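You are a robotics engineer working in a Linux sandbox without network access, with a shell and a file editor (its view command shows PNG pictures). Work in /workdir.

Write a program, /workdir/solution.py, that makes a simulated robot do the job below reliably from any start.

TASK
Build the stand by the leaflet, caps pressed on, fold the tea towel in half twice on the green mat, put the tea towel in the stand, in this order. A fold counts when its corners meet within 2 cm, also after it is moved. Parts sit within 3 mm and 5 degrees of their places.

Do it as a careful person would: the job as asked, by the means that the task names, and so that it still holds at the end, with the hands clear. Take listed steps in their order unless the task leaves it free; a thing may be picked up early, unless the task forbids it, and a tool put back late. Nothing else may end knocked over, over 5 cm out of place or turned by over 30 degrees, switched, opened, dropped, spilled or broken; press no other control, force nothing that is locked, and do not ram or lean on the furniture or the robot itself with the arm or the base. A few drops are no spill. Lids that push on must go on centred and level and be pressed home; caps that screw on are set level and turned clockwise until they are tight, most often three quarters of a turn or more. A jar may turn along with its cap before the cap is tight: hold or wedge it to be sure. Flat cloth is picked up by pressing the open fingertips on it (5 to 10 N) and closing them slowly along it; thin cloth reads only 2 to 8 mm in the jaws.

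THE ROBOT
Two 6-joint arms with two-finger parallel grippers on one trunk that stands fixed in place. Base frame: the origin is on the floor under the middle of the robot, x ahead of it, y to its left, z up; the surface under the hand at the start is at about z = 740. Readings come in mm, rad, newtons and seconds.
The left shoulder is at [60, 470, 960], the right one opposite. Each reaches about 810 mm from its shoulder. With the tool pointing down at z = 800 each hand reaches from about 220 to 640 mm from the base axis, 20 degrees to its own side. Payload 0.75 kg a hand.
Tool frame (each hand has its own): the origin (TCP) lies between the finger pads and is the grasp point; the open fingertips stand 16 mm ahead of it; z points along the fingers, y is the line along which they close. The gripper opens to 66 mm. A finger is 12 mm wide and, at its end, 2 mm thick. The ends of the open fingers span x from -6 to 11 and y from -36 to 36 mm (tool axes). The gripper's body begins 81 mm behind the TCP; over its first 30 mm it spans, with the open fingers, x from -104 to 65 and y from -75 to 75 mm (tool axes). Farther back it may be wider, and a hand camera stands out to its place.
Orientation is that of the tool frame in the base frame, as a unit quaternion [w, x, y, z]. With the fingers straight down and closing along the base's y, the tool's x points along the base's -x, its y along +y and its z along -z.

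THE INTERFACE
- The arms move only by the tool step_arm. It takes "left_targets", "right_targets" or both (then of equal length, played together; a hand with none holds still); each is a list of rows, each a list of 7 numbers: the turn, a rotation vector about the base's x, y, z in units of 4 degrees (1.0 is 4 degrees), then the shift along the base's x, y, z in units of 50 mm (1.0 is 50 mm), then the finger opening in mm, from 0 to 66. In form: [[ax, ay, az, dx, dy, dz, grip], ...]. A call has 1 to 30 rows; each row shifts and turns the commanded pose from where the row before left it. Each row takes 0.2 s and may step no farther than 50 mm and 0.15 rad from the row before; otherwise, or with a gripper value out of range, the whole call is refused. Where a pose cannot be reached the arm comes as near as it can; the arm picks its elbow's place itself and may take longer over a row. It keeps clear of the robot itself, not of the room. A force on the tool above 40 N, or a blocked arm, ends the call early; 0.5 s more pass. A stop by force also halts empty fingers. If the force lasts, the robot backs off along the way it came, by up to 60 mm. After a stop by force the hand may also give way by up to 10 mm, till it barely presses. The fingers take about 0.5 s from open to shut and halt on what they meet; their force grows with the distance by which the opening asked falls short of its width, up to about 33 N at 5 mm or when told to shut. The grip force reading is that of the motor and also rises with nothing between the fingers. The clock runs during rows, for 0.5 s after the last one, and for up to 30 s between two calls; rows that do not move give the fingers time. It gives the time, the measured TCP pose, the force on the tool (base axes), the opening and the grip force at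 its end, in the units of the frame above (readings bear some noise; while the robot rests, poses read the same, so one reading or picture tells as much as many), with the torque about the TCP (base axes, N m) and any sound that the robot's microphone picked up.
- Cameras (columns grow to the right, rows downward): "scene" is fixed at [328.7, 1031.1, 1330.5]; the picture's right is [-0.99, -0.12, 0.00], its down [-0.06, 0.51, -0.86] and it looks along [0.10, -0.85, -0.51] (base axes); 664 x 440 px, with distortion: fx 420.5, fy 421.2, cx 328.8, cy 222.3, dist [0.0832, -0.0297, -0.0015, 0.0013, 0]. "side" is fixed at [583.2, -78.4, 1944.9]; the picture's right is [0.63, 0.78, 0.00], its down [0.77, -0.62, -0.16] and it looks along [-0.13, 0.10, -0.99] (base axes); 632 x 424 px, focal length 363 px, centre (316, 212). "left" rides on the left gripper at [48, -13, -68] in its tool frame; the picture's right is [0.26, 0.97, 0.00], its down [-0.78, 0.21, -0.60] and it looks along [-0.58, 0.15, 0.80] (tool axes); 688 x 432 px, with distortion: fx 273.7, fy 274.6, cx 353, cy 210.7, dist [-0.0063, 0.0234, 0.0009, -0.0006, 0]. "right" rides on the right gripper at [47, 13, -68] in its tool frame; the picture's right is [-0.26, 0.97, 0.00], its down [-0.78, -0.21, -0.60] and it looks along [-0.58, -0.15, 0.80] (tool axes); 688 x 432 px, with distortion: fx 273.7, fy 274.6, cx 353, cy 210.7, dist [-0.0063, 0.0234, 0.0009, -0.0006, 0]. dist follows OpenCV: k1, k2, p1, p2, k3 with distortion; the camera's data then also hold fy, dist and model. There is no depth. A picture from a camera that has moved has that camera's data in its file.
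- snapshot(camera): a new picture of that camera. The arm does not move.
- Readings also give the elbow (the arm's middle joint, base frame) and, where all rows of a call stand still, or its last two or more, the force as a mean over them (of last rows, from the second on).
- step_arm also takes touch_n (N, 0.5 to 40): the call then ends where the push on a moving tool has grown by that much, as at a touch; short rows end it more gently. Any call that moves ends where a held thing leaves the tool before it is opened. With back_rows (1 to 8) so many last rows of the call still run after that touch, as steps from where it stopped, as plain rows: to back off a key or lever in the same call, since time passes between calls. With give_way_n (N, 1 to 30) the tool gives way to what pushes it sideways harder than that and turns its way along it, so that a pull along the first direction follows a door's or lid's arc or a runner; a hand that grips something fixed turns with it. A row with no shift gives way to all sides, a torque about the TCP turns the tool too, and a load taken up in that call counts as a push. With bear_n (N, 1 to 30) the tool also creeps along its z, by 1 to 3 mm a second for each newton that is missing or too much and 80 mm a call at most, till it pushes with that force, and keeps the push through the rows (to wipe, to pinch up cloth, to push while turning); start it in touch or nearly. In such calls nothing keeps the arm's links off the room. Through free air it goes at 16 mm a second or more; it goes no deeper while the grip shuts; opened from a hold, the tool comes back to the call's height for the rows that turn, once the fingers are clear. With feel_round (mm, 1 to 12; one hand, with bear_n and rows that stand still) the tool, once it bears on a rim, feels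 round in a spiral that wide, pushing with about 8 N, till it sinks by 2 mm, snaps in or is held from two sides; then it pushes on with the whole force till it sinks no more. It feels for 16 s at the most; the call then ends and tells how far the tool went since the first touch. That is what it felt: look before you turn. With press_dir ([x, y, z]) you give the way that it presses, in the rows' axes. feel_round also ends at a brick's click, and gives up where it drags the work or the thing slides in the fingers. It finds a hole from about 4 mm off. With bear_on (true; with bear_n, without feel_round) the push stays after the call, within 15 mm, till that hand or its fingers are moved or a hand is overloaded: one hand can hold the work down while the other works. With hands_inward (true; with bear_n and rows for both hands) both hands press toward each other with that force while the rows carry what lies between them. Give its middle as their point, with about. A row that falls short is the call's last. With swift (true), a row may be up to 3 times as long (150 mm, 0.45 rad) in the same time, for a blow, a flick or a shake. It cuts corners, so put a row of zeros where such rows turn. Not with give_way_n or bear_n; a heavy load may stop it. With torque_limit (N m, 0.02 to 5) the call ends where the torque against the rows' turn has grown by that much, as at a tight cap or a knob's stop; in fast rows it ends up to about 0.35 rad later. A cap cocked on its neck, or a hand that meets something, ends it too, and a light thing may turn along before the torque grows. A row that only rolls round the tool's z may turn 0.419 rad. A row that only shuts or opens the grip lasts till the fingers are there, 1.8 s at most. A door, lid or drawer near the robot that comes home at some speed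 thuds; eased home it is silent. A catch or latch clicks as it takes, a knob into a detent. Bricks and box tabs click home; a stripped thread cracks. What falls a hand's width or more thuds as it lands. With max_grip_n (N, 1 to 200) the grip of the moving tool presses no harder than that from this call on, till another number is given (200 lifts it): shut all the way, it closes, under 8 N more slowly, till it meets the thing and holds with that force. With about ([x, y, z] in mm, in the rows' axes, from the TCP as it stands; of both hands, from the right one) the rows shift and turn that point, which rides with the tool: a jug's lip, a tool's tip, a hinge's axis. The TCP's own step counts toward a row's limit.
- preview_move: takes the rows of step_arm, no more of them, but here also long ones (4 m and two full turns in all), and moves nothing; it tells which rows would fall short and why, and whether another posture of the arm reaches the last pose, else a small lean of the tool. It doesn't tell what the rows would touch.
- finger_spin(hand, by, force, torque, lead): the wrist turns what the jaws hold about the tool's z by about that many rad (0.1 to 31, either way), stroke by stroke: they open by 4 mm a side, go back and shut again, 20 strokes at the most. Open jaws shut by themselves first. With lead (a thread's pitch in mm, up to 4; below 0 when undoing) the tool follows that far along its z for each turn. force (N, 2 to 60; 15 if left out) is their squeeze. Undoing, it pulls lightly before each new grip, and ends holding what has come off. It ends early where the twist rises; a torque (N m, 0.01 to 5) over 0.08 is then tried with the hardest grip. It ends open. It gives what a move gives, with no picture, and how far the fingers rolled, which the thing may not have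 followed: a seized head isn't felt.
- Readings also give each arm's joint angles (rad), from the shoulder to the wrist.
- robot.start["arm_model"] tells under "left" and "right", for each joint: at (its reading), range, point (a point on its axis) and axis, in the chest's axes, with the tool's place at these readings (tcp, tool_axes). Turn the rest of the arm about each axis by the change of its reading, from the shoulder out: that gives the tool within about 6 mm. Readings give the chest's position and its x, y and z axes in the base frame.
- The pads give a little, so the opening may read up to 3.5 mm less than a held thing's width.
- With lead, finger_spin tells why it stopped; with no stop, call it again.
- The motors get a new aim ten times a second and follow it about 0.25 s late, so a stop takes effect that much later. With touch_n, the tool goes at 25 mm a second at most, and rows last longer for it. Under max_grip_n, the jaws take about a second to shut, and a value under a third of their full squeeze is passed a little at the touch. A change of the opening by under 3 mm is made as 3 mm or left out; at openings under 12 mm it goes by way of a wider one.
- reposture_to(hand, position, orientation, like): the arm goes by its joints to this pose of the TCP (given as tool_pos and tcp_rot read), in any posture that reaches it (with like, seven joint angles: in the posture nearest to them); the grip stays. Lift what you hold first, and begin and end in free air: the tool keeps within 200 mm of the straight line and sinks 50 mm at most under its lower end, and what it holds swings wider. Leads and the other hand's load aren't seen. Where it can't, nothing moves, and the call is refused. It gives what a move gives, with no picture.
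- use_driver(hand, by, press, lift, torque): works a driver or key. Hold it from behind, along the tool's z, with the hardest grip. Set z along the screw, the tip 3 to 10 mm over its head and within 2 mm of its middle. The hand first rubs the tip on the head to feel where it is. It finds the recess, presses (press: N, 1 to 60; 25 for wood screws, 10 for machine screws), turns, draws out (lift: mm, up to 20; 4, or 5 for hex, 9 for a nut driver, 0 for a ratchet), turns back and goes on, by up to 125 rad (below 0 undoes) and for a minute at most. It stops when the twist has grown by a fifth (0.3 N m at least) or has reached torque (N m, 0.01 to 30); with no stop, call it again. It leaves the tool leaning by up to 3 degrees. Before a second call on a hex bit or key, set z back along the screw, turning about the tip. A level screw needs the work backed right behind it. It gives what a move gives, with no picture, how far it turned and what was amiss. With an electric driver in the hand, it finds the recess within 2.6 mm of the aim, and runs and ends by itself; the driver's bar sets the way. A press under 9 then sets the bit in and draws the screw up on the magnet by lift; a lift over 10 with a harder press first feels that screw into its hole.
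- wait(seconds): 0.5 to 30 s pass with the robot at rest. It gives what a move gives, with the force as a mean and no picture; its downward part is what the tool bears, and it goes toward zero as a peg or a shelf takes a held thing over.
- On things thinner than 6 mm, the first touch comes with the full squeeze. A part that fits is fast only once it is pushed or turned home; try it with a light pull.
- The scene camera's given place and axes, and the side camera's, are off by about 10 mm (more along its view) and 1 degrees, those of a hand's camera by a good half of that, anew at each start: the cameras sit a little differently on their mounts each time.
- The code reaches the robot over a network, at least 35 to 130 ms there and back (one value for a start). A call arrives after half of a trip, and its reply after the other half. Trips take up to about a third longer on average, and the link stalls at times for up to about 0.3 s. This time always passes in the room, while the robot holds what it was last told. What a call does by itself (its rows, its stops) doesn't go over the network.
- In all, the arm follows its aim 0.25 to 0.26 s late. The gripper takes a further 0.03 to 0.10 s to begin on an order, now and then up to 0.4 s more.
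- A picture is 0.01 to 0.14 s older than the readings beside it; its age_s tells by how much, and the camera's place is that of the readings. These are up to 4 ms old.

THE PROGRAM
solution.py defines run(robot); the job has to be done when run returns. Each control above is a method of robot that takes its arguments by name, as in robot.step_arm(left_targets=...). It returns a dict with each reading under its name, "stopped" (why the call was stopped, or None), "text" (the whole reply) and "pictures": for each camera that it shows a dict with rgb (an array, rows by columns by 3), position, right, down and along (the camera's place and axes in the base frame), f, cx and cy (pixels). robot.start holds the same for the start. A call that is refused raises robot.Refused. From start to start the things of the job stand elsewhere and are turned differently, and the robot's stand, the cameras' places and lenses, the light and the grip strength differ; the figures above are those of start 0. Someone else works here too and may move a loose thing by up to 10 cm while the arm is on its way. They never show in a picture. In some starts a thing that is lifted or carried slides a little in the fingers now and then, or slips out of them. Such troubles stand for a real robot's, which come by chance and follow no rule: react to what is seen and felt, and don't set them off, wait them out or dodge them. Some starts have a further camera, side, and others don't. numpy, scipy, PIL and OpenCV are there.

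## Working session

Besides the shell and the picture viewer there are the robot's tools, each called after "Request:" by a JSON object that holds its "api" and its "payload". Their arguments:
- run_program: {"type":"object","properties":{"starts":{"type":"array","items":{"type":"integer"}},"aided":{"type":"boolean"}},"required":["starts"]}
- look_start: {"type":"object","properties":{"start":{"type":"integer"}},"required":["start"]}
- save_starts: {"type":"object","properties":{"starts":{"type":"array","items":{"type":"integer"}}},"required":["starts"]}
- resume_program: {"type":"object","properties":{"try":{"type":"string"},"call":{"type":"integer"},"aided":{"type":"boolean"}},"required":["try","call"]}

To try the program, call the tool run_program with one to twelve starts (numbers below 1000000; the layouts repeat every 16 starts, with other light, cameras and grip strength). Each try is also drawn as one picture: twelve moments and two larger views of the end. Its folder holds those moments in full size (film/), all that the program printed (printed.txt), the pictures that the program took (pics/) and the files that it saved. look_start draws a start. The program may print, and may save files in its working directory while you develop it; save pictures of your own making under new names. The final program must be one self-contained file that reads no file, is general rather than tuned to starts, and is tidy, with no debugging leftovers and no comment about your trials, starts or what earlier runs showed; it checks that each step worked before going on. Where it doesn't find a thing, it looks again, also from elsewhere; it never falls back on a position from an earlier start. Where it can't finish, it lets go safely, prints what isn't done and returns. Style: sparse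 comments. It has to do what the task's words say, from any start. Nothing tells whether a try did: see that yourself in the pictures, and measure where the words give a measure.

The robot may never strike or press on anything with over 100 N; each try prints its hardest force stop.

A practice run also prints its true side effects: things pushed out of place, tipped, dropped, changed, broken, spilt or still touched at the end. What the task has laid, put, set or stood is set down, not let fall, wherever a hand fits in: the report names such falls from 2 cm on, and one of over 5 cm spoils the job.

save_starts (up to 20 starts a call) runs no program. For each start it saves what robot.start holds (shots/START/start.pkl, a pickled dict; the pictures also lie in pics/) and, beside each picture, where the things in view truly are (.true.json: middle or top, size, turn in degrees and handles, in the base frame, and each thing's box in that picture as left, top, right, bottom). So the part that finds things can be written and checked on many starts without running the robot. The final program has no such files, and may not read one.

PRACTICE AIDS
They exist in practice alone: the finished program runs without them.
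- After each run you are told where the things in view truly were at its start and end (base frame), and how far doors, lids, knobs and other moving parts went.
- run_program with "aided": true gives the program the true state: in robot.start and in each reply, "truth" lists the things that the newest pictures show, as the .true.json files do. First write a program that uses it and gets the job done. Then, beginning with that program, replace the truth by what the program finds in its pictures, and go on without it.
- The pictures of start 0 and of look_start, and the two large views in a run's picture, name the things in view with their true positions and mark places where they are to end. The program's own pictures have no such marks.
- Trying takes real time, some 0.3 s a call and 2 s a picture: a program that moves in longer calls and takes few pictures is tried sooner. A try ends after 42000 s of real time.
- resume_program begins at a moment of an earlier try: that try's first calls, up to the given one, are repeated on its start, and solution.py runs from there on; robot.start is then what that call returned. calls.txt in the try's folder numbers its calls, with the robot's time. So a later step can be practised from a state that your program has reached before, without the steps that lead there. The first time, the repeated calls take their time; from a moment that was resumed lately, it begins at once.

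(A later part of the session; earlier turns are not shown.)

View /workdir/view/a.png

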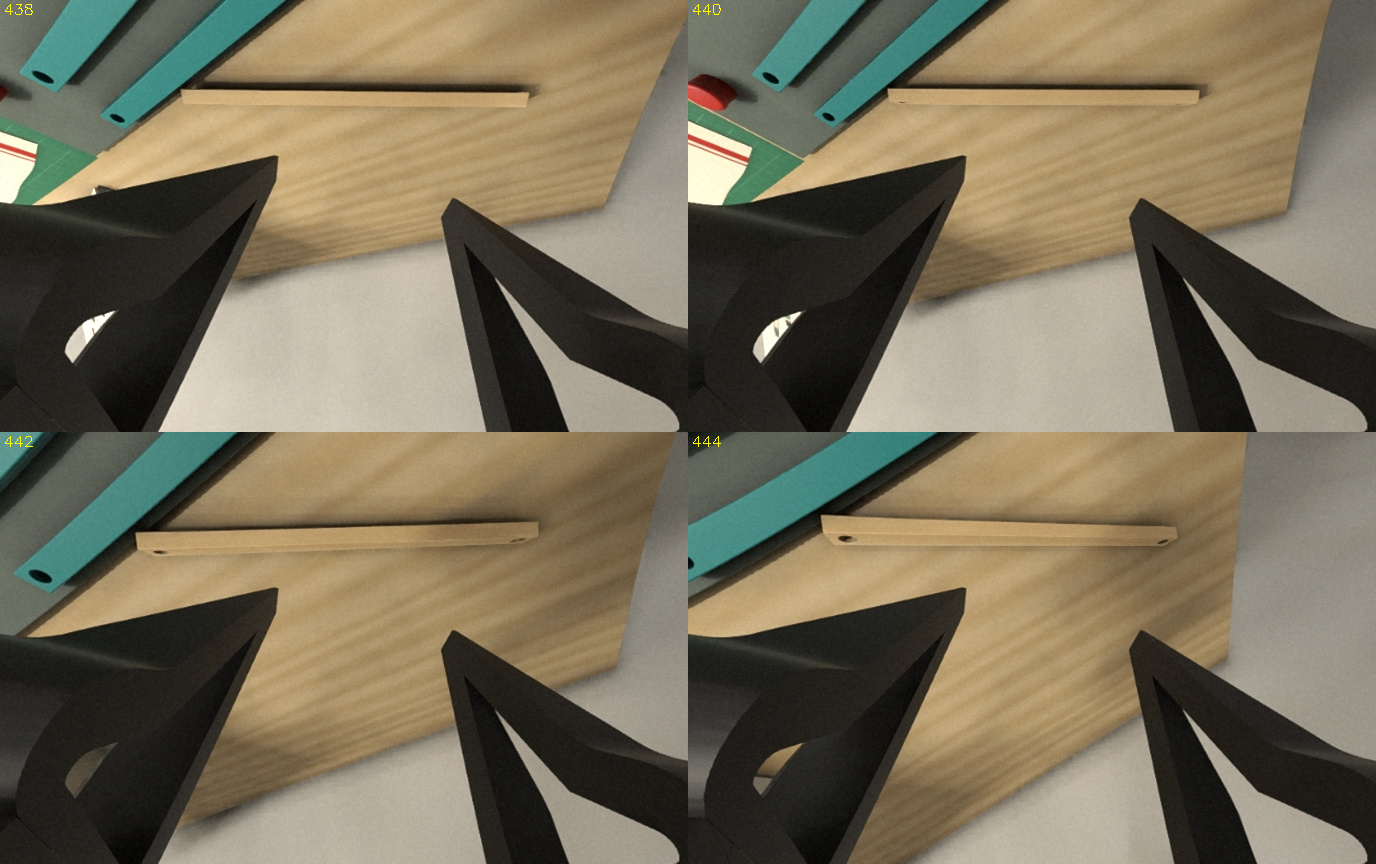

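```bash
cd /workdir/dev && python3 - <<'EOF'
from lib import *
S=[shot_of(e) for e in raw_records('147_start280') if e[0]=='shot' and 441<=e[1]<=445 and e[2]=='bar']
bar=TIPPED[LONG]; guess=frame([692,512,745],rz(rad(-122.4)))
ims=[]
for shot in S:
    x, y = np.meshgrid(np.arange(-50, 50, 0.5), np.arange(-20, 20, 0.5))
    for end in (-1, 1):
        spots = apply(guess, np.stack([x + end * bar.span / 2, y, 0 * x + bar.height / 2], -1))
        green = cv2.GaussianBlur(lookup(shot.smooth[..., 1], shot.project(spots)), (0, 0), 3)
        coloured = np.uint8(shot.colour_at(spots) == bar.colour)
        solid = green * coloured * cv2.dilate(cv2.erode(coloured, np.ones((9, 9))), np.ones((29, 29)))
        for k in (11,13,15):
            depth = 1 - (green + 1) / (np.minimum(np.roll(solid, k, 1), np.roll(solid, -k, 1)) + 1)
            print(shot.n,end,k,depth.max().round(2),np.unravel_index(depth.argmax(),depth.shape))
        ims+=[lookup(shot.rgb,shot.project(spots)),PAL[shot.colour_at(spots)]]
grid(ims,cols=2,scale=2.5)
EOF
```

```text
442 -1 11 0.11 (np.int64(36), np.int64(66))
442 -1 13 0.11 (np.int64(35), np.int64(67))
442 -1 15 0.12 (np.int64(53), np.int64(95))
442 1 11 0.47 (np.int64(79), np.int64(189))
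442 1 13 0.56 (np.int64(79), np.int64(187))
442 1 15 0.59 (np.int64(79), np.int64(188))
444 -1 11 0.23 (np.int64(53), np.int64(99))
444 -1 13 0.27 (np.int64(54), np.int64(99))
444 -1 15 0.28 (np.int64(53), np.int64(98))
444 1 11 0.56 (np.int64(79), np.int64(191))
444 1 13 0.6 (np.int64(79), np.int64(192))
444 1 15 0.63 (np.int64(79), np.int64(193))
```

View /workdir/view/a.png

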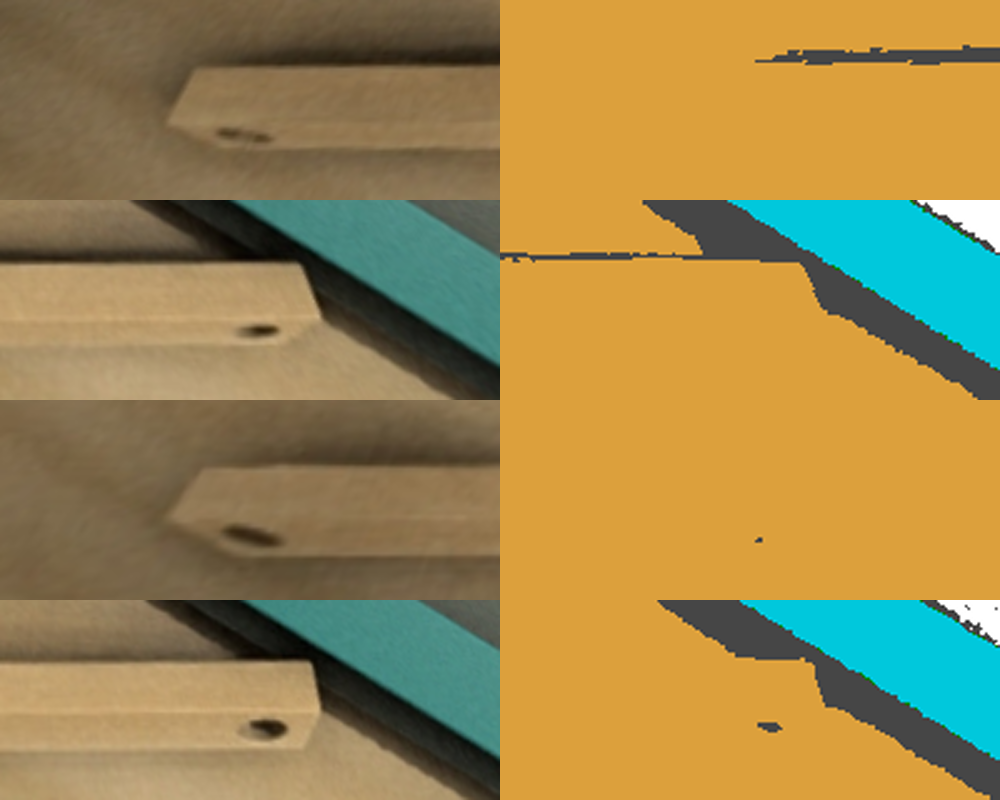

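```bash
cd /workdir && python3 - <<'EOF'
exec(open('dev/ed.py').read())
sub('src/e_find.py',
 ("np.meshgrid(np.arange(-50, 50, 0.5), np.arange(-20, 20, 0.5))","np.meshgrid(np.arange(-55, 55, 0.5), np.arange(-26, 26, 0.5))"),
 ("""        depth = 1 - (green + 1) / (np.minimum(np.roll(solid, 15, 1), np.roll(solid, -15, 1)) + 1)
        holes.append(spots.reshape(-1, 3)[depth.argmax()])""",
  """        depth = 1 - (green[:, 15:-15] + 1) / (np.minimum(solid[:, 30:], solid[:, :-30]) + 1)
        holes.append(spots[:, 15:-15].reshape(-1, 3)[depth.argmax()])"""))
sub('src/g_build.py',
 ("points = [centre + 16 * ahead + 3 * UP + share * by for share in (0, 0.3, 0.6, 1)]",
  "points = np.linspace(centre + 29 * ahead, centre + 18 * ahead + by, 4) + 3 * UP"))
EOF
cd dev; python3 t124.py; grep -a -h "^DRAG" ../runs/14[2-7]*/log.txt | cut -c1-110
```

```text
   tipped [328.41 279.85 746.01] [-50.05   0.01]
   tipped [331.13 287.92 751.95] [0.01 0.03]
   tipped [362.1  254.09 696.21] [0. 0.]
   tipped [352.41 289.84 652.9 ] [0. 0.]
136_start181 [ 6. -9. -3.] -150.2 [-2. -6.  3.] 0.0 [ 32.  25. -53.] 0.0 [ -4.  15. -96.] 0.0
   tipped [327.23 288.78 749.97] [0.35 0.55]
137_start181 [ -3. -10.   1.] 1.1
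138_start215
138_start216
138_start217
   tipped [324.73 -33.3  743.27] [0.39 0.47]
139_start229 [-4. -5.  3.] 1.2
139_start232
   tipped [334.44  26.38 742.51] [0.22 0.51]
   tipped [334.25  25.86 741.06] [0.3  0.46]
   tipped [333.61  26.24 742.49] [0.2  0.55]
   tipped [333.83  26.72 742.7 ] [0.26 0.48]
143_start256 [4. 1. 3.] 0.7 [4. 1. 1.] 0.9 [4. 1. 2.] 0.6 [3. 1. 3.] 0.8
   tipped [250.61 -20.11 743.55] [0.49 0.49]
   tipped [250.84 -20.08 744.  ] [0.46 0.48]
143_start257 [ 2. -4.  4.] 1.5 [ 2. -4.  4.] 1.4
   tipped [331.58 -54.51 743.35] [0. 0.]
   tipped [314.69 -68.2  745.54] [0. 0.]
   tipped [320.23 -71.2  741.79] [0. 0.]
   tipped [338.79 -65.57 746.88] [0. 0.]
144_start267 [-54. -30.   2.] 0.0 [-33. -34.   5.] 0.0 [-34. -28.   1.] 0.0 [-51. -18.   6.] 0.0
   tipped [427.48 374.49 750.98] [0.13 0.55]
   tipped [448.2  348.59 701.7 ] [0.04 0.42]
   tipped [433.53 374.15 750.08] [0.03 0.03]
   tipped [429.83 374.38 752.44] [0.56 0.17]
144_start269 [-3.  1.  2.] 0.4 [ 23.  23. -47.] 0.0 [-2.  7.  1.] 0.1 [-3.  4.  3.] 0.5
147_start280
DRAG [728.69 477.53 737.2 ] [-49.18  -9.    -0.  ] [-0.25 -0.4   4.83] [-3.7  1.8  8.5]
DRAG [747.84 442.03 740.24] [-65.05  25.86  -0.  ] [ 1.07 -1.24  4.89] [-3.6 -1.3  8.3]
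DRAG [721.71 308.34 739.49] [-34.99  -0.79  -0.  ] [1.46 2.01 4.23] [-3.6 -1.1  8.6]
DRAG [741.36 323.62 738.38] [-74.62   7.58  -0.  ] [ 0.81 -1.49  5.5 ] [-2.6  1.4  8.4]
DRAG [745.11 373.71 741.53] [-37.6   24.72  -0.  ] [ 1.2  -0.1   4.15] [-1.8 -1.5  7.4]
DRAG [751.14 356.92 740.68] [-53.64 -12.16  -0.  ] [0.63 0.7  5.18] [-3.9  1.1  7.5]
DRAG [700.15 345.07 740.78] [-18.84  -6.71  -0.  ] [ 0.75 -0.5   1.45] [-1.8  1.2  8.6]
DRAG [729.07 477.96 737.39] [-49.19  -8.96  -0.  ] [-1.6   0.53  3.24] [-4.7  1.4  9.4]
DRAG [748.02 442.84 739.93] [-65.09  25.76  -0.  ] [ 0.8  -0.64  4.07] [-3.5 -1.1  8. ]
DRAG [747.7  314.86 737.12] [-82.74  19.47  -0.  ] [ 0.84 -2.45  5.79] [-3.6  0.2  8.6]
DRAG [721.21 307.17 739.43] [-39.98  -1.13  -0.  ] [1.26 1.57 4.72] [-3.5  1.4  8.5]
DRAG [706.03 449.69 738.17] [-24.64   4.24  -0.  ] [0.08 2.12 1.67] [-0.2 -0.7  5.5]
DRAG [741.66 323.21 738.21] [-74.62   7.53  -0.  ] [1.2  0.72 5.52] [-4.   0.   9.4]
DRAG [745.43 373.85 741.09] [-37.58  24.75  -0.  ] [-4.32  0.85 -3.77] [-16.5   1.8  12.5]
DRAG [745.52 307.63 740.66] [-41.66  27.65  -0.  ] [0.69 2.44 4.1 ] [-4.2 -0.3  9. ]
DRAG [706.16 334.09 740.78] [-15.72  12.36  -0.  ] [-0.26 -0.19  2.41] [-4.1 -0.1  7.9]
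DRAG [752.16 356.63 741.32] [-53.6  -12.35  -0.  ] [1.71 0.83 5.32] [-3.   2.3  8.2]
DRAG [729.63 478.47 738.34] [-49.19  -8.98  -0.  ] [-0.59 -0.53  3.38] [-5.5  1.4  8.5]
DRAG [747.46 442.7  739.69] [-65.11  25.71  -0.  ] [ 0.29 -0.69  4.68] [-3.8 -0.7  9.4]
DRAG [747.18 315.57 736.82] [-82.77  19.36  -0.  ] [-0.3  -1.79  5.08] [-3.2  0.3  7.9]
DRAG [721.79 306.84 739.75] [-39.99  -1.06  -0.  ] [0.97 2.07 4.29] [-2.6  0.9  8.1]
DRAG [740.82 323.45 737.63] [-74.62   7.54  -0.  ] [0.97 0.56 5.51] [-3.5  1.8  9.4]
DRAG [745.03 375.16 741.17] [-41.84  27.37  -0.  ] [-2.3   0.9  -1.58] [-3.5 -0.1  7.8]
DRAG [754.93 464.76 741.29] [-60.61  52.21  -0.  ] [ 0.04 -2.14  3.61] [-3.2 -0.8  7.1]
DRAG [751.86 356.37 741.95] [-53.59 -12.37  -0.  ] [0.89 1.54 4.07] [-4.5  1.8  9.4]
```

```bash
cd /workdir && cat src/b_arm.py
```

```text
# ---------------------------------------------------------------- arms

UPPER_ARM, FOREARM, HAND = np.array([59.6, 0.0, 300.0]), 300.0, 199.8
TIP = 16.0
OPEN = 66.0
SIDEWAYS = [0, 3, 5]
JOINT_LOW = np.array([-2.0, -1.6, 0.45, -2.6, 0.15, -2.9])
JOINT_HIGH = np.array([2.0, 1.17, 2.95, 2.6, 2.1, 2.9])
FRICTION, LOAD_FRICTION = rad([0.33, 0.1, 0.38, 0.15, 0.1, 0.2]), rad([0, 0.08, 0, 0, 0, 0])
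SAG = rad([0.0, 0.13, 0.085, 0.0, 0.0, 0.0])
GIVE = rad([0.25, 0.25, 0.25, 0.8, 0.6, 0.8])


class Arm:
    """Kinematics, calibration and friction state of one arm."""

    def __init__(self, name, start):
        self.name = name
        self.side = 1 if name == 'left' else -1
        self.shoulder = np.array(start['arm_model'][name]['point'][1]) + start['chest position']
        self.errors = np.zeros(16)
        self.tint = np.ones(3, np.float32)
        self.grip, self.taken = OPEN, None
        self.update(start)
        self.aim, self.steps = self.read.copy(), 0
        self.slack = np.zeros(6)
        self.goal = self.pose
        self.mount = inverse(self.fk(self.read)) @ camera_pose(start['pictures'][name])

    def update(self, reply):
        w, x, y, z = reply[self.name + '_tcp_rot']
        axes = Rotation.from_quat([x, y, z, w]).as_matrix()
        self.read = self.ik(frame(reply[self.name + '_tool_pos'], axes))
        self.opening = reply[self.name + '_grip_width']
        self.force = np.array(reply[self.name + '_contact_force'])

    def fk(self, q):
        upper = rz(q[0]) @ ry(q[1])
        fore = upper @ ry(q[2])
        axes = fore @ rz(q[3]) @ ry(q[4]) @ rz(q[5])
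        return frame(self.shoulder + upper @ UPPER_ARM + FOREARM * fore[:, 2] + HAND * axes[:, 2], axes)

    def ik(self, pose):
        wrist = pose[:3, 3] - HAND * pose[:3, 2] - self.shoulder
        upper, crook = norm(UPPER_ARM), np.arctan2(UPPER_ARM[0], UPPER_ARM[2])
        bend = np.arccos(np.clip((wrist @ wrist - upper ** 2 - FOREARM ** 2) / (2 * upper * FOREARM), -1, 1))
        waist = bearing(wrist)
        lift = (np.arctan2(norm(wrist[:2]), wrist[2]) - crook
                - np.arctan2(FOREARM * np.sin(bend), upper + FOREARM * np.cos(bend)))
        rest = (rz(waist) @ ry(lift + bend + crook)).T @ pose[:3, :3]
        return np.array([waist, lift, bend + crook, bearing(rest[:, 2]),
                         np.arccos(np.clip(rest[2, 2], -1, 1)), np.arctan2(rest[2, 1], -rest[2, 0])])

    def margin(self, pose):
        """How far the nearest joint is from its limit at this pose; below zero it is out of reach."""
        q = self.ik(pose)
        return min((q - JOINT_LOW).min(), (JOINT_HIGH - q).min())

    @staticmethod
    def load(q):
        """Rough gravity torque on each joint, N m."""
        fore = ry(q[1] + q[2])
        hand = fore @ rz(q[3]) @ ry(q[4])
        lever = np.cross(hand[:, 2], -0.7 * UP)
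        elbow = lever[1] + 4.1 * fore[0, 2]
        shoulder = elbow + 0.024 * (ry(q[1]) @ UPPER_ARM)[0]
        return np.array([0.0, shoulder, elbow, lever @ fore[:, 2], lever @ hand[:, 1], 0.0])

    def offsets(self, q, errors=None):
        errors = self.errors if errors is None else errors
        flex = np.r_[0, errors[12:16], 0] * (self.load(q) - [0, 8, 4, 0, 0, 0])
        return rad(errors[:6] + flex)

    def true_camera(self, q, errors=None):
        errors = self.errors if errors is None else errors
        mount = frame(self.mount[:3, 3] + errors[6:9], spin(rad(errors[9:12])) @ self.mount[:3, :3])
        return self.fk(q + self.offsets(q, errors)) @ mount

    @property
    def pose(self):
        return self.fk(self.read + self.offsets(self.read))

    def reading_for(self, pose):
        q = self.ik(pose)
        return q - self.offsets(q)

    def lag(self, q, slack):
        """How far the joints rest from their aim after moving in the directions slack (-1 to 1)."""
        load = self.load(q)
        return SAG * load - slack * (FRICTION + LOAD_FRICTION * np.abs(load))

    def torques(self, q, force):
        """The joint torques, in N m, with which the fingertips exert a force."""
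        tip = apply(self.fk(q), TIP * UP)
        return np.array([(apply(self.fk(q + 1e-3 * joint), TIP * UP) - tip) @ force for joint in np.eye(6)])

    def natural_heading(self, point):
        return bearing(point - self.shoulder)


def camera_pose(picture):
    axes = np.array([picture['right'], picture['down'], picture['along']], float).T
    return frame(picture['position'], Rotation.from_matrix(axes).as_matrix())


class Rig:
    """Moves the arms to true poses and takes pictures."""

    def __init__(self, robot):
        self.robot = robot
        self.left, self.right = Arm('left', robot.start), Arm('right', robot.start)
        self.arms = (self.left, self.right)
        self.snaps = 0
        self.clock = 0.0  #dev
        self.calls = 0  #dev
        self.truth = robot.start.get('truth')  #dev

    def note(self, reply):
        for arm in self.arms:
            arm.update(reply)
        self.snaps += bool(re.search(r'heard:.*snap', reply['text']))
        self.clock = reply['clock']  #dev
        self.calls += 1  #dev
        self.reply = reply  #dev
        for line in reply['text'].split('\n'):  #dev
            if 'sound' in line.lower() or 'heard' in line.lower(): say('   SOUND', self.calls, line)  #dev
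        return reply

    def aim_at(self, arm, q):
        """Gives the arm an absolute aim: steps let its aim drift, and after a stop it is not known."""
        aim = arm.fk(q)
        x, y, z, w = Rotation.from_matrix(aim[:3, :3]).as_quat()
        with contextlib.suppress(self.robot.Refused):
            self.note(self.robot.reposture_to(hand=arm.name, position=aim[:3, 3].tolist(), orientation=[w, x, y, z]))
            arm.aim, arm.steps = q, 0

    def resync(self, arm, pose):
        q = arm.reading_for(pose)
        arm.goal, arm.slack = pose, np.clip((q - arm.read) / rad(0.3), -1, 1)
        self.aim_at(arm, q - arm.lag(q, arm.slack))

    def send(self, aims, grips=None, **options):
        """Plays joint aims, {arm: [q, ...]}, ramping to any new grips; returns why it was stopped, if it was."""
        count, first = len(next(iter(aims.values()))), 0
        widths = {arm: np.linspace(arm.grip, (grips or {}).get(arm, arm.grip), count + 1)[1:] for arm in aims}
        while first < count:
            rows, part = {}, slice(first, first + 30)
            for arm, path in aims.items():
                poses = [arm.fk(q) for q in [arm.aim] + path[part]]
                rows[arm.name + '_targets'] = [
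                    [*(deg(turn_of(b @ inverse(a))) / 4).tolist(), *((b - a)[:3, 3] / 50).tolist(), float(width)]
                    for a, b, width in zip(poses, poses[1:], widths[arm][part])]
                arm.aim, arm.grip, arm.steps = path[part][-1], widths[arm][part][-1], arm.steps + 1
            reply = self.note(self.robot.step_arm(**rows, **options))
            keep('step', self.calls, [(a.name, a.aim.copy(), a.read.copy(), a.force, np.array(reply[a.name + '_moment']), reply.get(a.name + '_mean force'), a.slack.copy()) for a in aims])  #dev
            stopped = reply['stopped'] or ('out of reach' if 'out of reach' in reply['text'] else None)
            if stopped: say('   STOP', stopped, [l for l in reply['text'].split('\n') if 'reach' in l])  #dev
            slip = re.search(r'row (\d+).*left the tool', stopped or '')
            for arm in aims if stopped else ():
                arm.aim, arm.steps = arm.read, np.inf
            if slip and grips:
                # Cloth that shifts between moving jaws counts as lost.
                first += int(slip[1])
                for arm in aims:
                    arm.grip = widths[arm][first - 1]
                    self.aim_at(arm, aims[arm][first - 1])
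            elif stopped:
                for arm in aims:
                    self.resync(arm, arm.pose)
                return stopped
            else:
                first += 30
        return None

    @staticmethod
    def eased(paths, speed):
        """The places on the paths, counted in poses, of rows that ease in and out."""
        spans = np.max([[max(norm((b - a)[:3, 3]), 270 * norm(turn_of(b @ inverse(a))), 1e-3)
                         for a, b in zip(path, path[1:])] for path in paths], axis=0)
        marks, steps = np.r_[0, np.cumsum(spans)], []
        while sum(steps) < marks[-1]:
            steps.insert(0, min(0.2 * speed, 6.0 * 2 ** min(len(steps), 4)))
        if len(steps) > 3:
            steps = [steps[0] / 2] + steps
        return np.interp(np.cumsum(steps) / sum(steps) * marks[-1], marks, np.arange(len(marks)))

    def follow(self, paths, speed=180.0, pressing=False, push=None, **options):
        """Moves along {arm: [pose, ...]} together, at no speed a row to each pose.

        push is {arm: the force to exert, one for all poses or one for each}.
        """
        paths = {arm: [arm.goal] + path for arm, path in paths.items()}
        count = len(next(iter(paths.values())))
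        places = self.eased(paths.values(), speed) if speed else range(1, count)
        aims, slacks = {}, {}
        for arm, path in paths.items():
            aims[arm] = []
            last, slack = arm.reading_for(path[0]), arm.slack
            for place in places:
                k = min(int(place), count - 2)
                pose = blend(path[k], path[k + 1], place - k)
                q = arm.reading_for(pose)
                if arm.margin(pose) < min(-0.06, arm.margin(path[0]) - 0.01) or abs(q[5] - last[5]) > 1:
                    raise Trouble(f'the {arm.name} arm cannot reach {pose[:3, 3].round()}')
                torque = arm.torques(q, np.resize(push[arm], (count - 1, 3))[min(int(np.ceil(place)), count - 1) - 1]) if push else np.zeros(6)
                slack = np.clip(slack + (q - last) / rad(0.1), -1, 1)
                slack[1:3] = np.where(np.abs(torque) > 0.3, np.sign(torque), slack)[1:3]
                if pressing:
                    slack[1] = max(slack[1], 0.3)
                last = q
                aims[arm].append(q + GIVE * torque - arm.lag(q, slack))
            slacks[arm] = slack
        aims = self.within_limits(aims)
        for arm, path in paths.items():
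            arm.goal, arm.slack = path[-1], slacks[arm]
        return self.send(aims, **options)

    @staticmethod
    def within_limits(aims):
        """Splits the rows that would step too far."""
        out = {arm: [] for arm in aims}
        for row in zip(*aims.values()):
            lasts = [out[arm][-1] if out[arm] else arm.aim for arm in aims]
            pairs = [(arm.fk(a), arm.fk(b)) for arm, a, b in zip(aims, lasts, row)]
            parts = int(max(max(norm((b - a)[:3, 3]) / 47, norm(turn_of(b @ inverse(a))) / 0.143) for a, b in pairs)) + 1
            for arm, a, b in zip(aims, lasts, row):
                out[arm] += [a + (b - a) * (k + 1) / parts for k in range(parts)]
        return out

    def move(self, arm, *poses, speed=180.0):
        """A free move; a wide turn of the wrist goes the way that its joint allows."""
        if arm.steps > 10 and arm.goal[2, 3] > TABLE + 120:
            self.aim_at(arm, arm.aim)
        path = [arm.goal]
        for pose in poses:
            start, roll = path[-1], (arm.ik(path[-1])[5], arm.ik(pose)[5])
            if abs(roll[1] - roll[0]) > 1.5:
                for share in (0.25, 0.5, 0.75):
                    fingers = unit(start[:3, 2] + share * (pose[:3, 2] - start[:3, 2]))
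                    axes = spin(np.cross(start[:3, 2], fingers)) @ start[:3, :3]
                    q = arm.ik(frame(blend(start, pose, share)[:3, 3], axes))
                    path.append(arm.fk(np.r_[q[:5], roll[0] + share * (roll[1] - roll[0])]))
            path.append(pose)
        self.move_together({arm: path[1:]}, speed)

    def move_together(self, paths, speed=180.0, **options):
        stopped = self.follow(paths, speed, **options)
        if stopped:
            raise Trouble(f'a move was stopped: {stopped}')

    def settle(self, *arms, within=1.0, tries=5):
        """Works off what friction left of the way to the goal."""
        for _ in range(tries):
            aims = {}
            for arm in arms:
                miss = arm.goal @ inverse(arm.pose)
                if max(norm((arm.goal - arm.pose)[:3, 3]), 130 * norm(turn_of(miss))) < within:
                    continue
                q = arm.reading_for(arm.goal)
                due = np.abs(q - arm.read) > within * rad([0.055, 0.055, 0.08, 0.15, 0.15, 0.2])
                way = np.sign(q - arm.read)
                onward = due & (way * arm.slack > 0.99)
                arm.slack = np.where(due, way, arm.slack)
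                aim = np.where(onward, arm.aim + q - arm.read, np.where(due, q - arm.lag(q, 0.85 * arm.slack), arm.aim))
                aims[arm] = [(arm.aim + aim) / 2, aim]
            if not aims or self.send(aims):
                break
            say('      settle', *[np.r_[(a.goal - a.pose)[:3, 3], deg(turn_of(a.goal @ inverse(a.pose)))] for a in aims])  #dev

    def home_in(self, arm, pose, within=0.35, tries=14):
        """Comes down onto pose again and again, each time with only the joints that are still off."""
        want = arm.reading_for(pose)
        out, radius = toward(want[0]), norm((pose[:3, 3] - arm.shoulder)[:2])
        away = rad([0.6, -1.2, -1.3, 0.8, 2.5, 1.0])
        lag, back = arm.lag(want, -np.sign(away)), arm.lag(want, np.sign(away))
        moving, count, still = np.ones(6, bool), np.zeros(6), arm.aim
        for attempt in range(tries):
            rows = [want + away - back] * 2 + [want + share * away - lag for share in (0.5, 0.15, 0)]
            if self.send({arm: [np.where(moving, row, still) for row in rows]}):
                raise Trouble('the hand was stopped above the stand')
            count += moving
            lag += moving * (arm.read - arm.aim - lag) / np.minimum(count, 3)
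            still = arm.aim.copy()
            still[SIDEWAYS] = (arm.read - (lag + back) / 2)[SIDEWAYS]
            miss, turn = apply(pose, TIP * UP) - apply(arm.pose, TIP * UP), turn_of(pose @ inverse(arm.pose))[2]
            allowed = within * (1 + 0.08 * attempt)
            swing = miss @ np.cross(UP, out)
            moving[0] = abs(swing) > allowed
            moving[[1, 2, 4]] = abs(miss @ out) > 1.3 * allowed or abs(miss[2]) > 2
            want[0] = arm.read[0] + moving[0] * swing / radius
            twist = turn - (want[0] - arm.read[0])
            moving[3], moving[5] = False, 130 * abs(twist) > allowed
            want[5] = arm.read[5] - twist
            say('      home', np.array([miss @ out, swing, miss[2], deg(turn)]), moving.astype(int))  #dev
            if not moving.any():
                break
        arm.goal, arm.slack = arm.pose, -np.sign(away)
        arm.slack[SIDEWAYS] = 0
        return still - arm.read

    def jaws(self, arm, opening, rows=1, **options):
        arm.grip = opening
        self.send({arm: [arm.aim] * rows}, **options)
        return arm.opening

    def shoot(self, arm, tag=''):
        reply = self.robot.snapshot(camera=arm.name)
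        picture = reply['pictures'][arm.name]
        self.truth = reply.get('truth')  #dev
        shot = Shot(picture, arm)
        say('   shot', self.calls + 1, arm.name, tag, 't', self.clock, arm.pose[:3, 3])  #dev
        self.calls += 1  #dev
        keep('shot', self.calls, tag, arm.name, {**picture, 'rgb': packed(picture['rgb']), 'tint': arm.tint}, arm.errors.copy(), arm.mount, arm.opening, self.truth)  #dev
        return shot
```

```bash
cd /workdir/dev && for s in 271 281; do grep -a -n -B12 -A14 "base of the stand was not found" ../runs/147_start$s/log.txt | grep -a -v -E "settle|home" | cut -c1-170; done
```

```text
388-TAKE cap 22.3 [-1.92  0.84 12.41] [-0.  0.]
389-   shot 689 right stub t 1191.5 [ 434.96 -214.89  860.02]
390-STUB [ 0.2 -0.1  0. ] 0.96 in hand [-0.07  0.01 -0.  ] 0.9
393-   touch [-0.07 -0.26  0.86] [0.3 0.8 2.7]
394-CAPSUNK 17.8 [ 0.99  0.3  -8.52] 22.3 None
395-   shot 700 right stand t 1222.6 [ 409.16 -264.76  948.49]
396-   shot 702 right stand t 1226.5 [ 552.41 -486.24  944.78]
397-STAND [ 502.3  -364.49  752.98] -24.77 0.49891397 moved [ 3.3   4.63 -0.1 ] [-0.01  0.   -2.06]
398-   shot 704 right survey t 1229.6 [ 341.54 -432.27 1045.59]
399-   shot 706 right survey t 1231.8 [ 509.69 -381.82 1044.03]
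400:TROUBLE 706 the base of the stand was not found | add_cap set_cap measure_stand survey_stand
401-PEEK 707 trouble [[361,242,741],[357,-159,741],[630,-171,741],[636,228,741]] gaps [275,-14,0] [273,-12,0]
402-   shot 712 right cap t 1239.2 [ 426.27 -220.47  891.95]
403-   shot 714 right cap t 1241.5 [ 399.1  -264.81  914.13]
404-   cap [0.95 0.93 0.87 0.87 0.85 0.85 0.88 0.88] [0.99 0.91 0.88 0.88 0.85 0.85 0.86 0.86]
405-CAP [ 417.64 -224.63  808.04] [0. 0. 1.] 0.95
406-CAPPED [1.49 0.52 1.2 ] 0.95
407-   press 5 [-0.99 -1.25 -0.99] [-0.19 -0.03  0.06] [-1.4 -0.8 11.6]
408-   press 8 [-1.6  -1.74 -0.41] [-0.38  0.15  0.07] [-3.3 -3.6 16.2]
409-   SOUND 719 heard: snap
410-   press 12 [-0.69 -1.25 -0.6 ] [-0.34  0.04  0.06] [ 0.8 -0.5 17.7]
411-PROUD -0.11
412-   shot 725 right stand t 1256.5 [ 408.65 -264.46  947.38]
413-   shot 727 right stand t 1260.5 [ 553.6  -486.04  945.18]
414-STAND [ 499.74 -365.67  752.36] -23.81 0.84615445 moved [ 1.4   2.55 -0.72] [-0.01  0.02 -1.1 ]
451-STUB [-1.6 -0.1  0. ] 0.95 in hand [0.67 0.18 0.04] 0.97
454-   touch [-0.04 -0.35  1.04] [0.1 1.1 1.8]
455-   SOUND 795 heard: snap
456-   STOP stopped in row 3 (right hand): it sank and bears again, or is held from two sides; the commanded pose is now the measured one []
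457-CAPSUNK 8.1 [  2.99   0.5  -11.82] 22.0 stopped in row 3 (right hand): it sank and bears again, or is held from two sides; the commanded pose is now the measured one
458-   shot 801 right stand t 1355.6 [ 352.23 -358.17  946.77]
459-   shot 803 right stand t 1359.4 [ 602.83 -452.71  944.93]
460-STAND [ 489.41 -387.11  753.05] 12.7 0.5580266 moved [ 2.79  1.96 -0.51] [-0.  0. -1.]
461-   shot 805 right survey t 1363.3 [ 340.3  -431.51 1044.98]
462-   shot 807 right survey t 1365.5 [ 508.59 -382.04 1042.1 ]
463:TROUBLE 807 the base of the stand was not found | add_cap set_cap measure_stand survey_stand
464-PEEK 808 trouble [[362,190,741],[386,-209,741],[657,-194,741],[631,201,741]] gaps [269,11,0] [271,15,0]
465-   shot 813 right cap t 1371.7 [ 394.92 -520.77  893.47]
466-   shot 815 right cap t 1374.0 [ 343.04 -534.6   914.94]
467-   cap [0.96 0.92 0.87 0.87 0.85 0.88 0.88 0.87] [1.   0.9  0.85 0.85 0.85 0.9  0.9  0.85]
468-CAP [ 384.56 -516.66  808.01] [0. 0. 1.] 0.96
469-CAPPED [-0.02  0.46 -0.3 ] 0.96
470-   shot 817 right stand t 1376.5 [ 351.52 -359.42  946.81]
471-   shot 820 right stand t 1381.1 [ 603.32 -453.32  945.94]
472-STAND [ 487.89 -389.8   753.29] 13.65 0.66111225 moved [ 0.67 -0.29 -0.3 ] [ 0.02 -0.01 -0.05]
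473-CHECKPOINT cap 1 820 t 1381.1
474-   shot 822 left survey t 1383.0 [ 310.28  420.01 1044.09]
475-   shot 824 left survey t 1385.0 [ 419.58  330.65 1043.71]
476-   shot 826 left survey t 1387.0 [ 530.36  430.28 1043.16]
477-   shot 828 left survey t 1388.9 [ 584.66  355.64 1038.91]
```

```bash
cd /workdir/dev && cat > t131.py <<'EOF'
from lib import *
ims=[]
for r,a,b in (('147_start271',704,706),('147_start281',805,807)):
    E=[e for e in raw_records(r) if e[0]=='shot' and (a<=e[1]<=b or e[2]=='cal')]
    S=[shot_of(e) for e in E if e[1]>=a]
    t=[t for t in truth_things(int(r[-3:])) if 'mat' in t['name']][0]
    mat=frame([*t['centre'][:2],741],rz(rad(wrap(rad(t['yaw'])-np.pi/2,np.pi)*57.3)))
    pose,reds=find_stand(S,mat,44,*RIGHT_SIDE); print(xyy(pose),reds,xyy(mat),[ (t['centre'],t['yaw']) for t in S[0].truth if t['name']=='stand'])
    for s in S:
        im=s.rgb.copy(); dots(im,s.project(apply(pose,[[-130,y,z] for y in (-100,100) for z in (47,50,53)]+[[x,y,0] for x in (-143,143) for y in (-113,113)])),(0,255,0),2); ims.append(im)
grid(ims,scale=0.8)
EOF
python3 t131.py
```

```text
Traceback (most recent call last):
  File "/workdir/dev/t131.py", line 7, in <module>
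    mat=frame([*t['centre'][:2],741],rz(rad(wrap(rad(t['yaw'])-np.pi/2,np.pi)*57.3)))
                ~^^^^^^^^^^
KeyError: 'centre'
```

View /workdir/view/a.png

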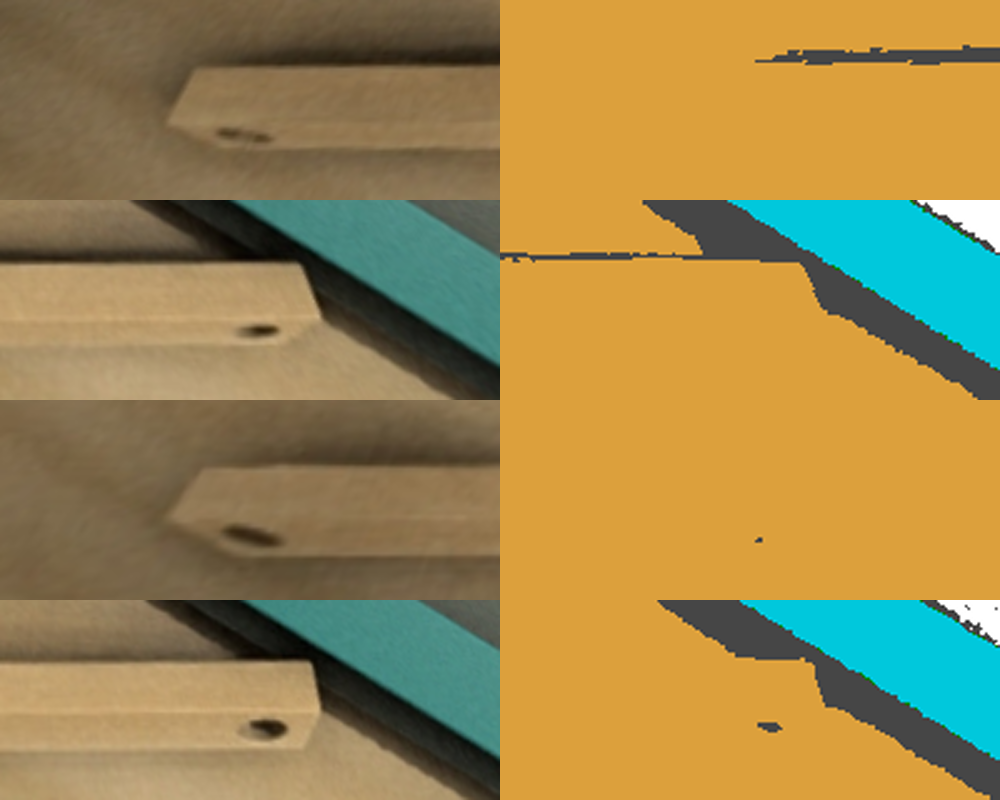

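```bash
cd /workdir/dev && cat > t131.py <<'EOF'
from lib import *
ims=[]
for r,a,b in (('147_start271',704,706),('147_start281',805,807)):
    E=[e for e in raw_records(r) if e[0]=='shot' and (a<=e[1]<=b or e[2]=='cal')]
    S=[shot_of(e) for e in E if e[1]>=a]
    mat=frame([440,20,741])
    pose,reds=find_stand(S,mat,44,*RIGHT_SIDE); print(xyy(pose),reds,[ (t['centre'],t['yaw']) for t in S[0].truth if t['name']=='stand'])
    for s in S:
        im=s.rgb.copy(); dots(im,s.project(apply(pose,[[-130,y,z] for y in (-100,100) for z in (47,50,53)]+[[x,y,0] for x in (-143,143) for y in (-113,113)])),(0,255,0),2); ims.append(im)
    ch=Chart(*RIGHT_SIDE,3.0); ims.append(cv2.resize(PAL[ch.colours(S,BASE+22)],None,fx=2,fy=2))
grid(ims,cols=3,scale=0.7)
EOF
python3 t131.py
```

```text
Traceback (most recent call last):
  File "/workdir/dev/t131.py", line 7, in <module>
    pose,reds=find_stand(S,mat,44,*RIGHT_SIDE); print(xyy(pose),reds,[ (t['centre'],t['yaw']) for t in S[0].truth if t['name']=='stand'])
                                                                        ~^^^^^^^^^^
KeyError: 'centre'
```

View /workdir/view/a.png

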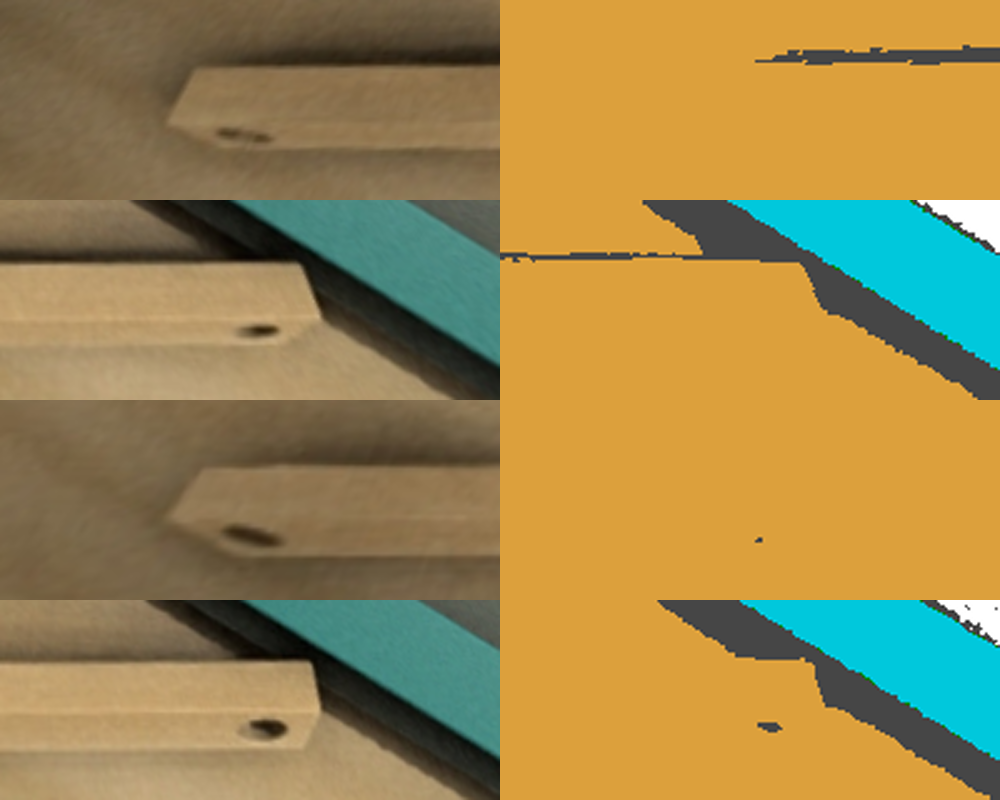

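```bash
cd /workdir/dev && sed -i "s/,\[ (t\['centre'\],t\['yaw'\]) for t in S\[0\].truth if t\['name'\]=='stand'\]//" t131.py && python3 t131.py
```

```text
[ 522.25 -376.8   753.58  -23.85] 0.0
[ 478.37 -405.31  750.54   16.98] 0.0
```

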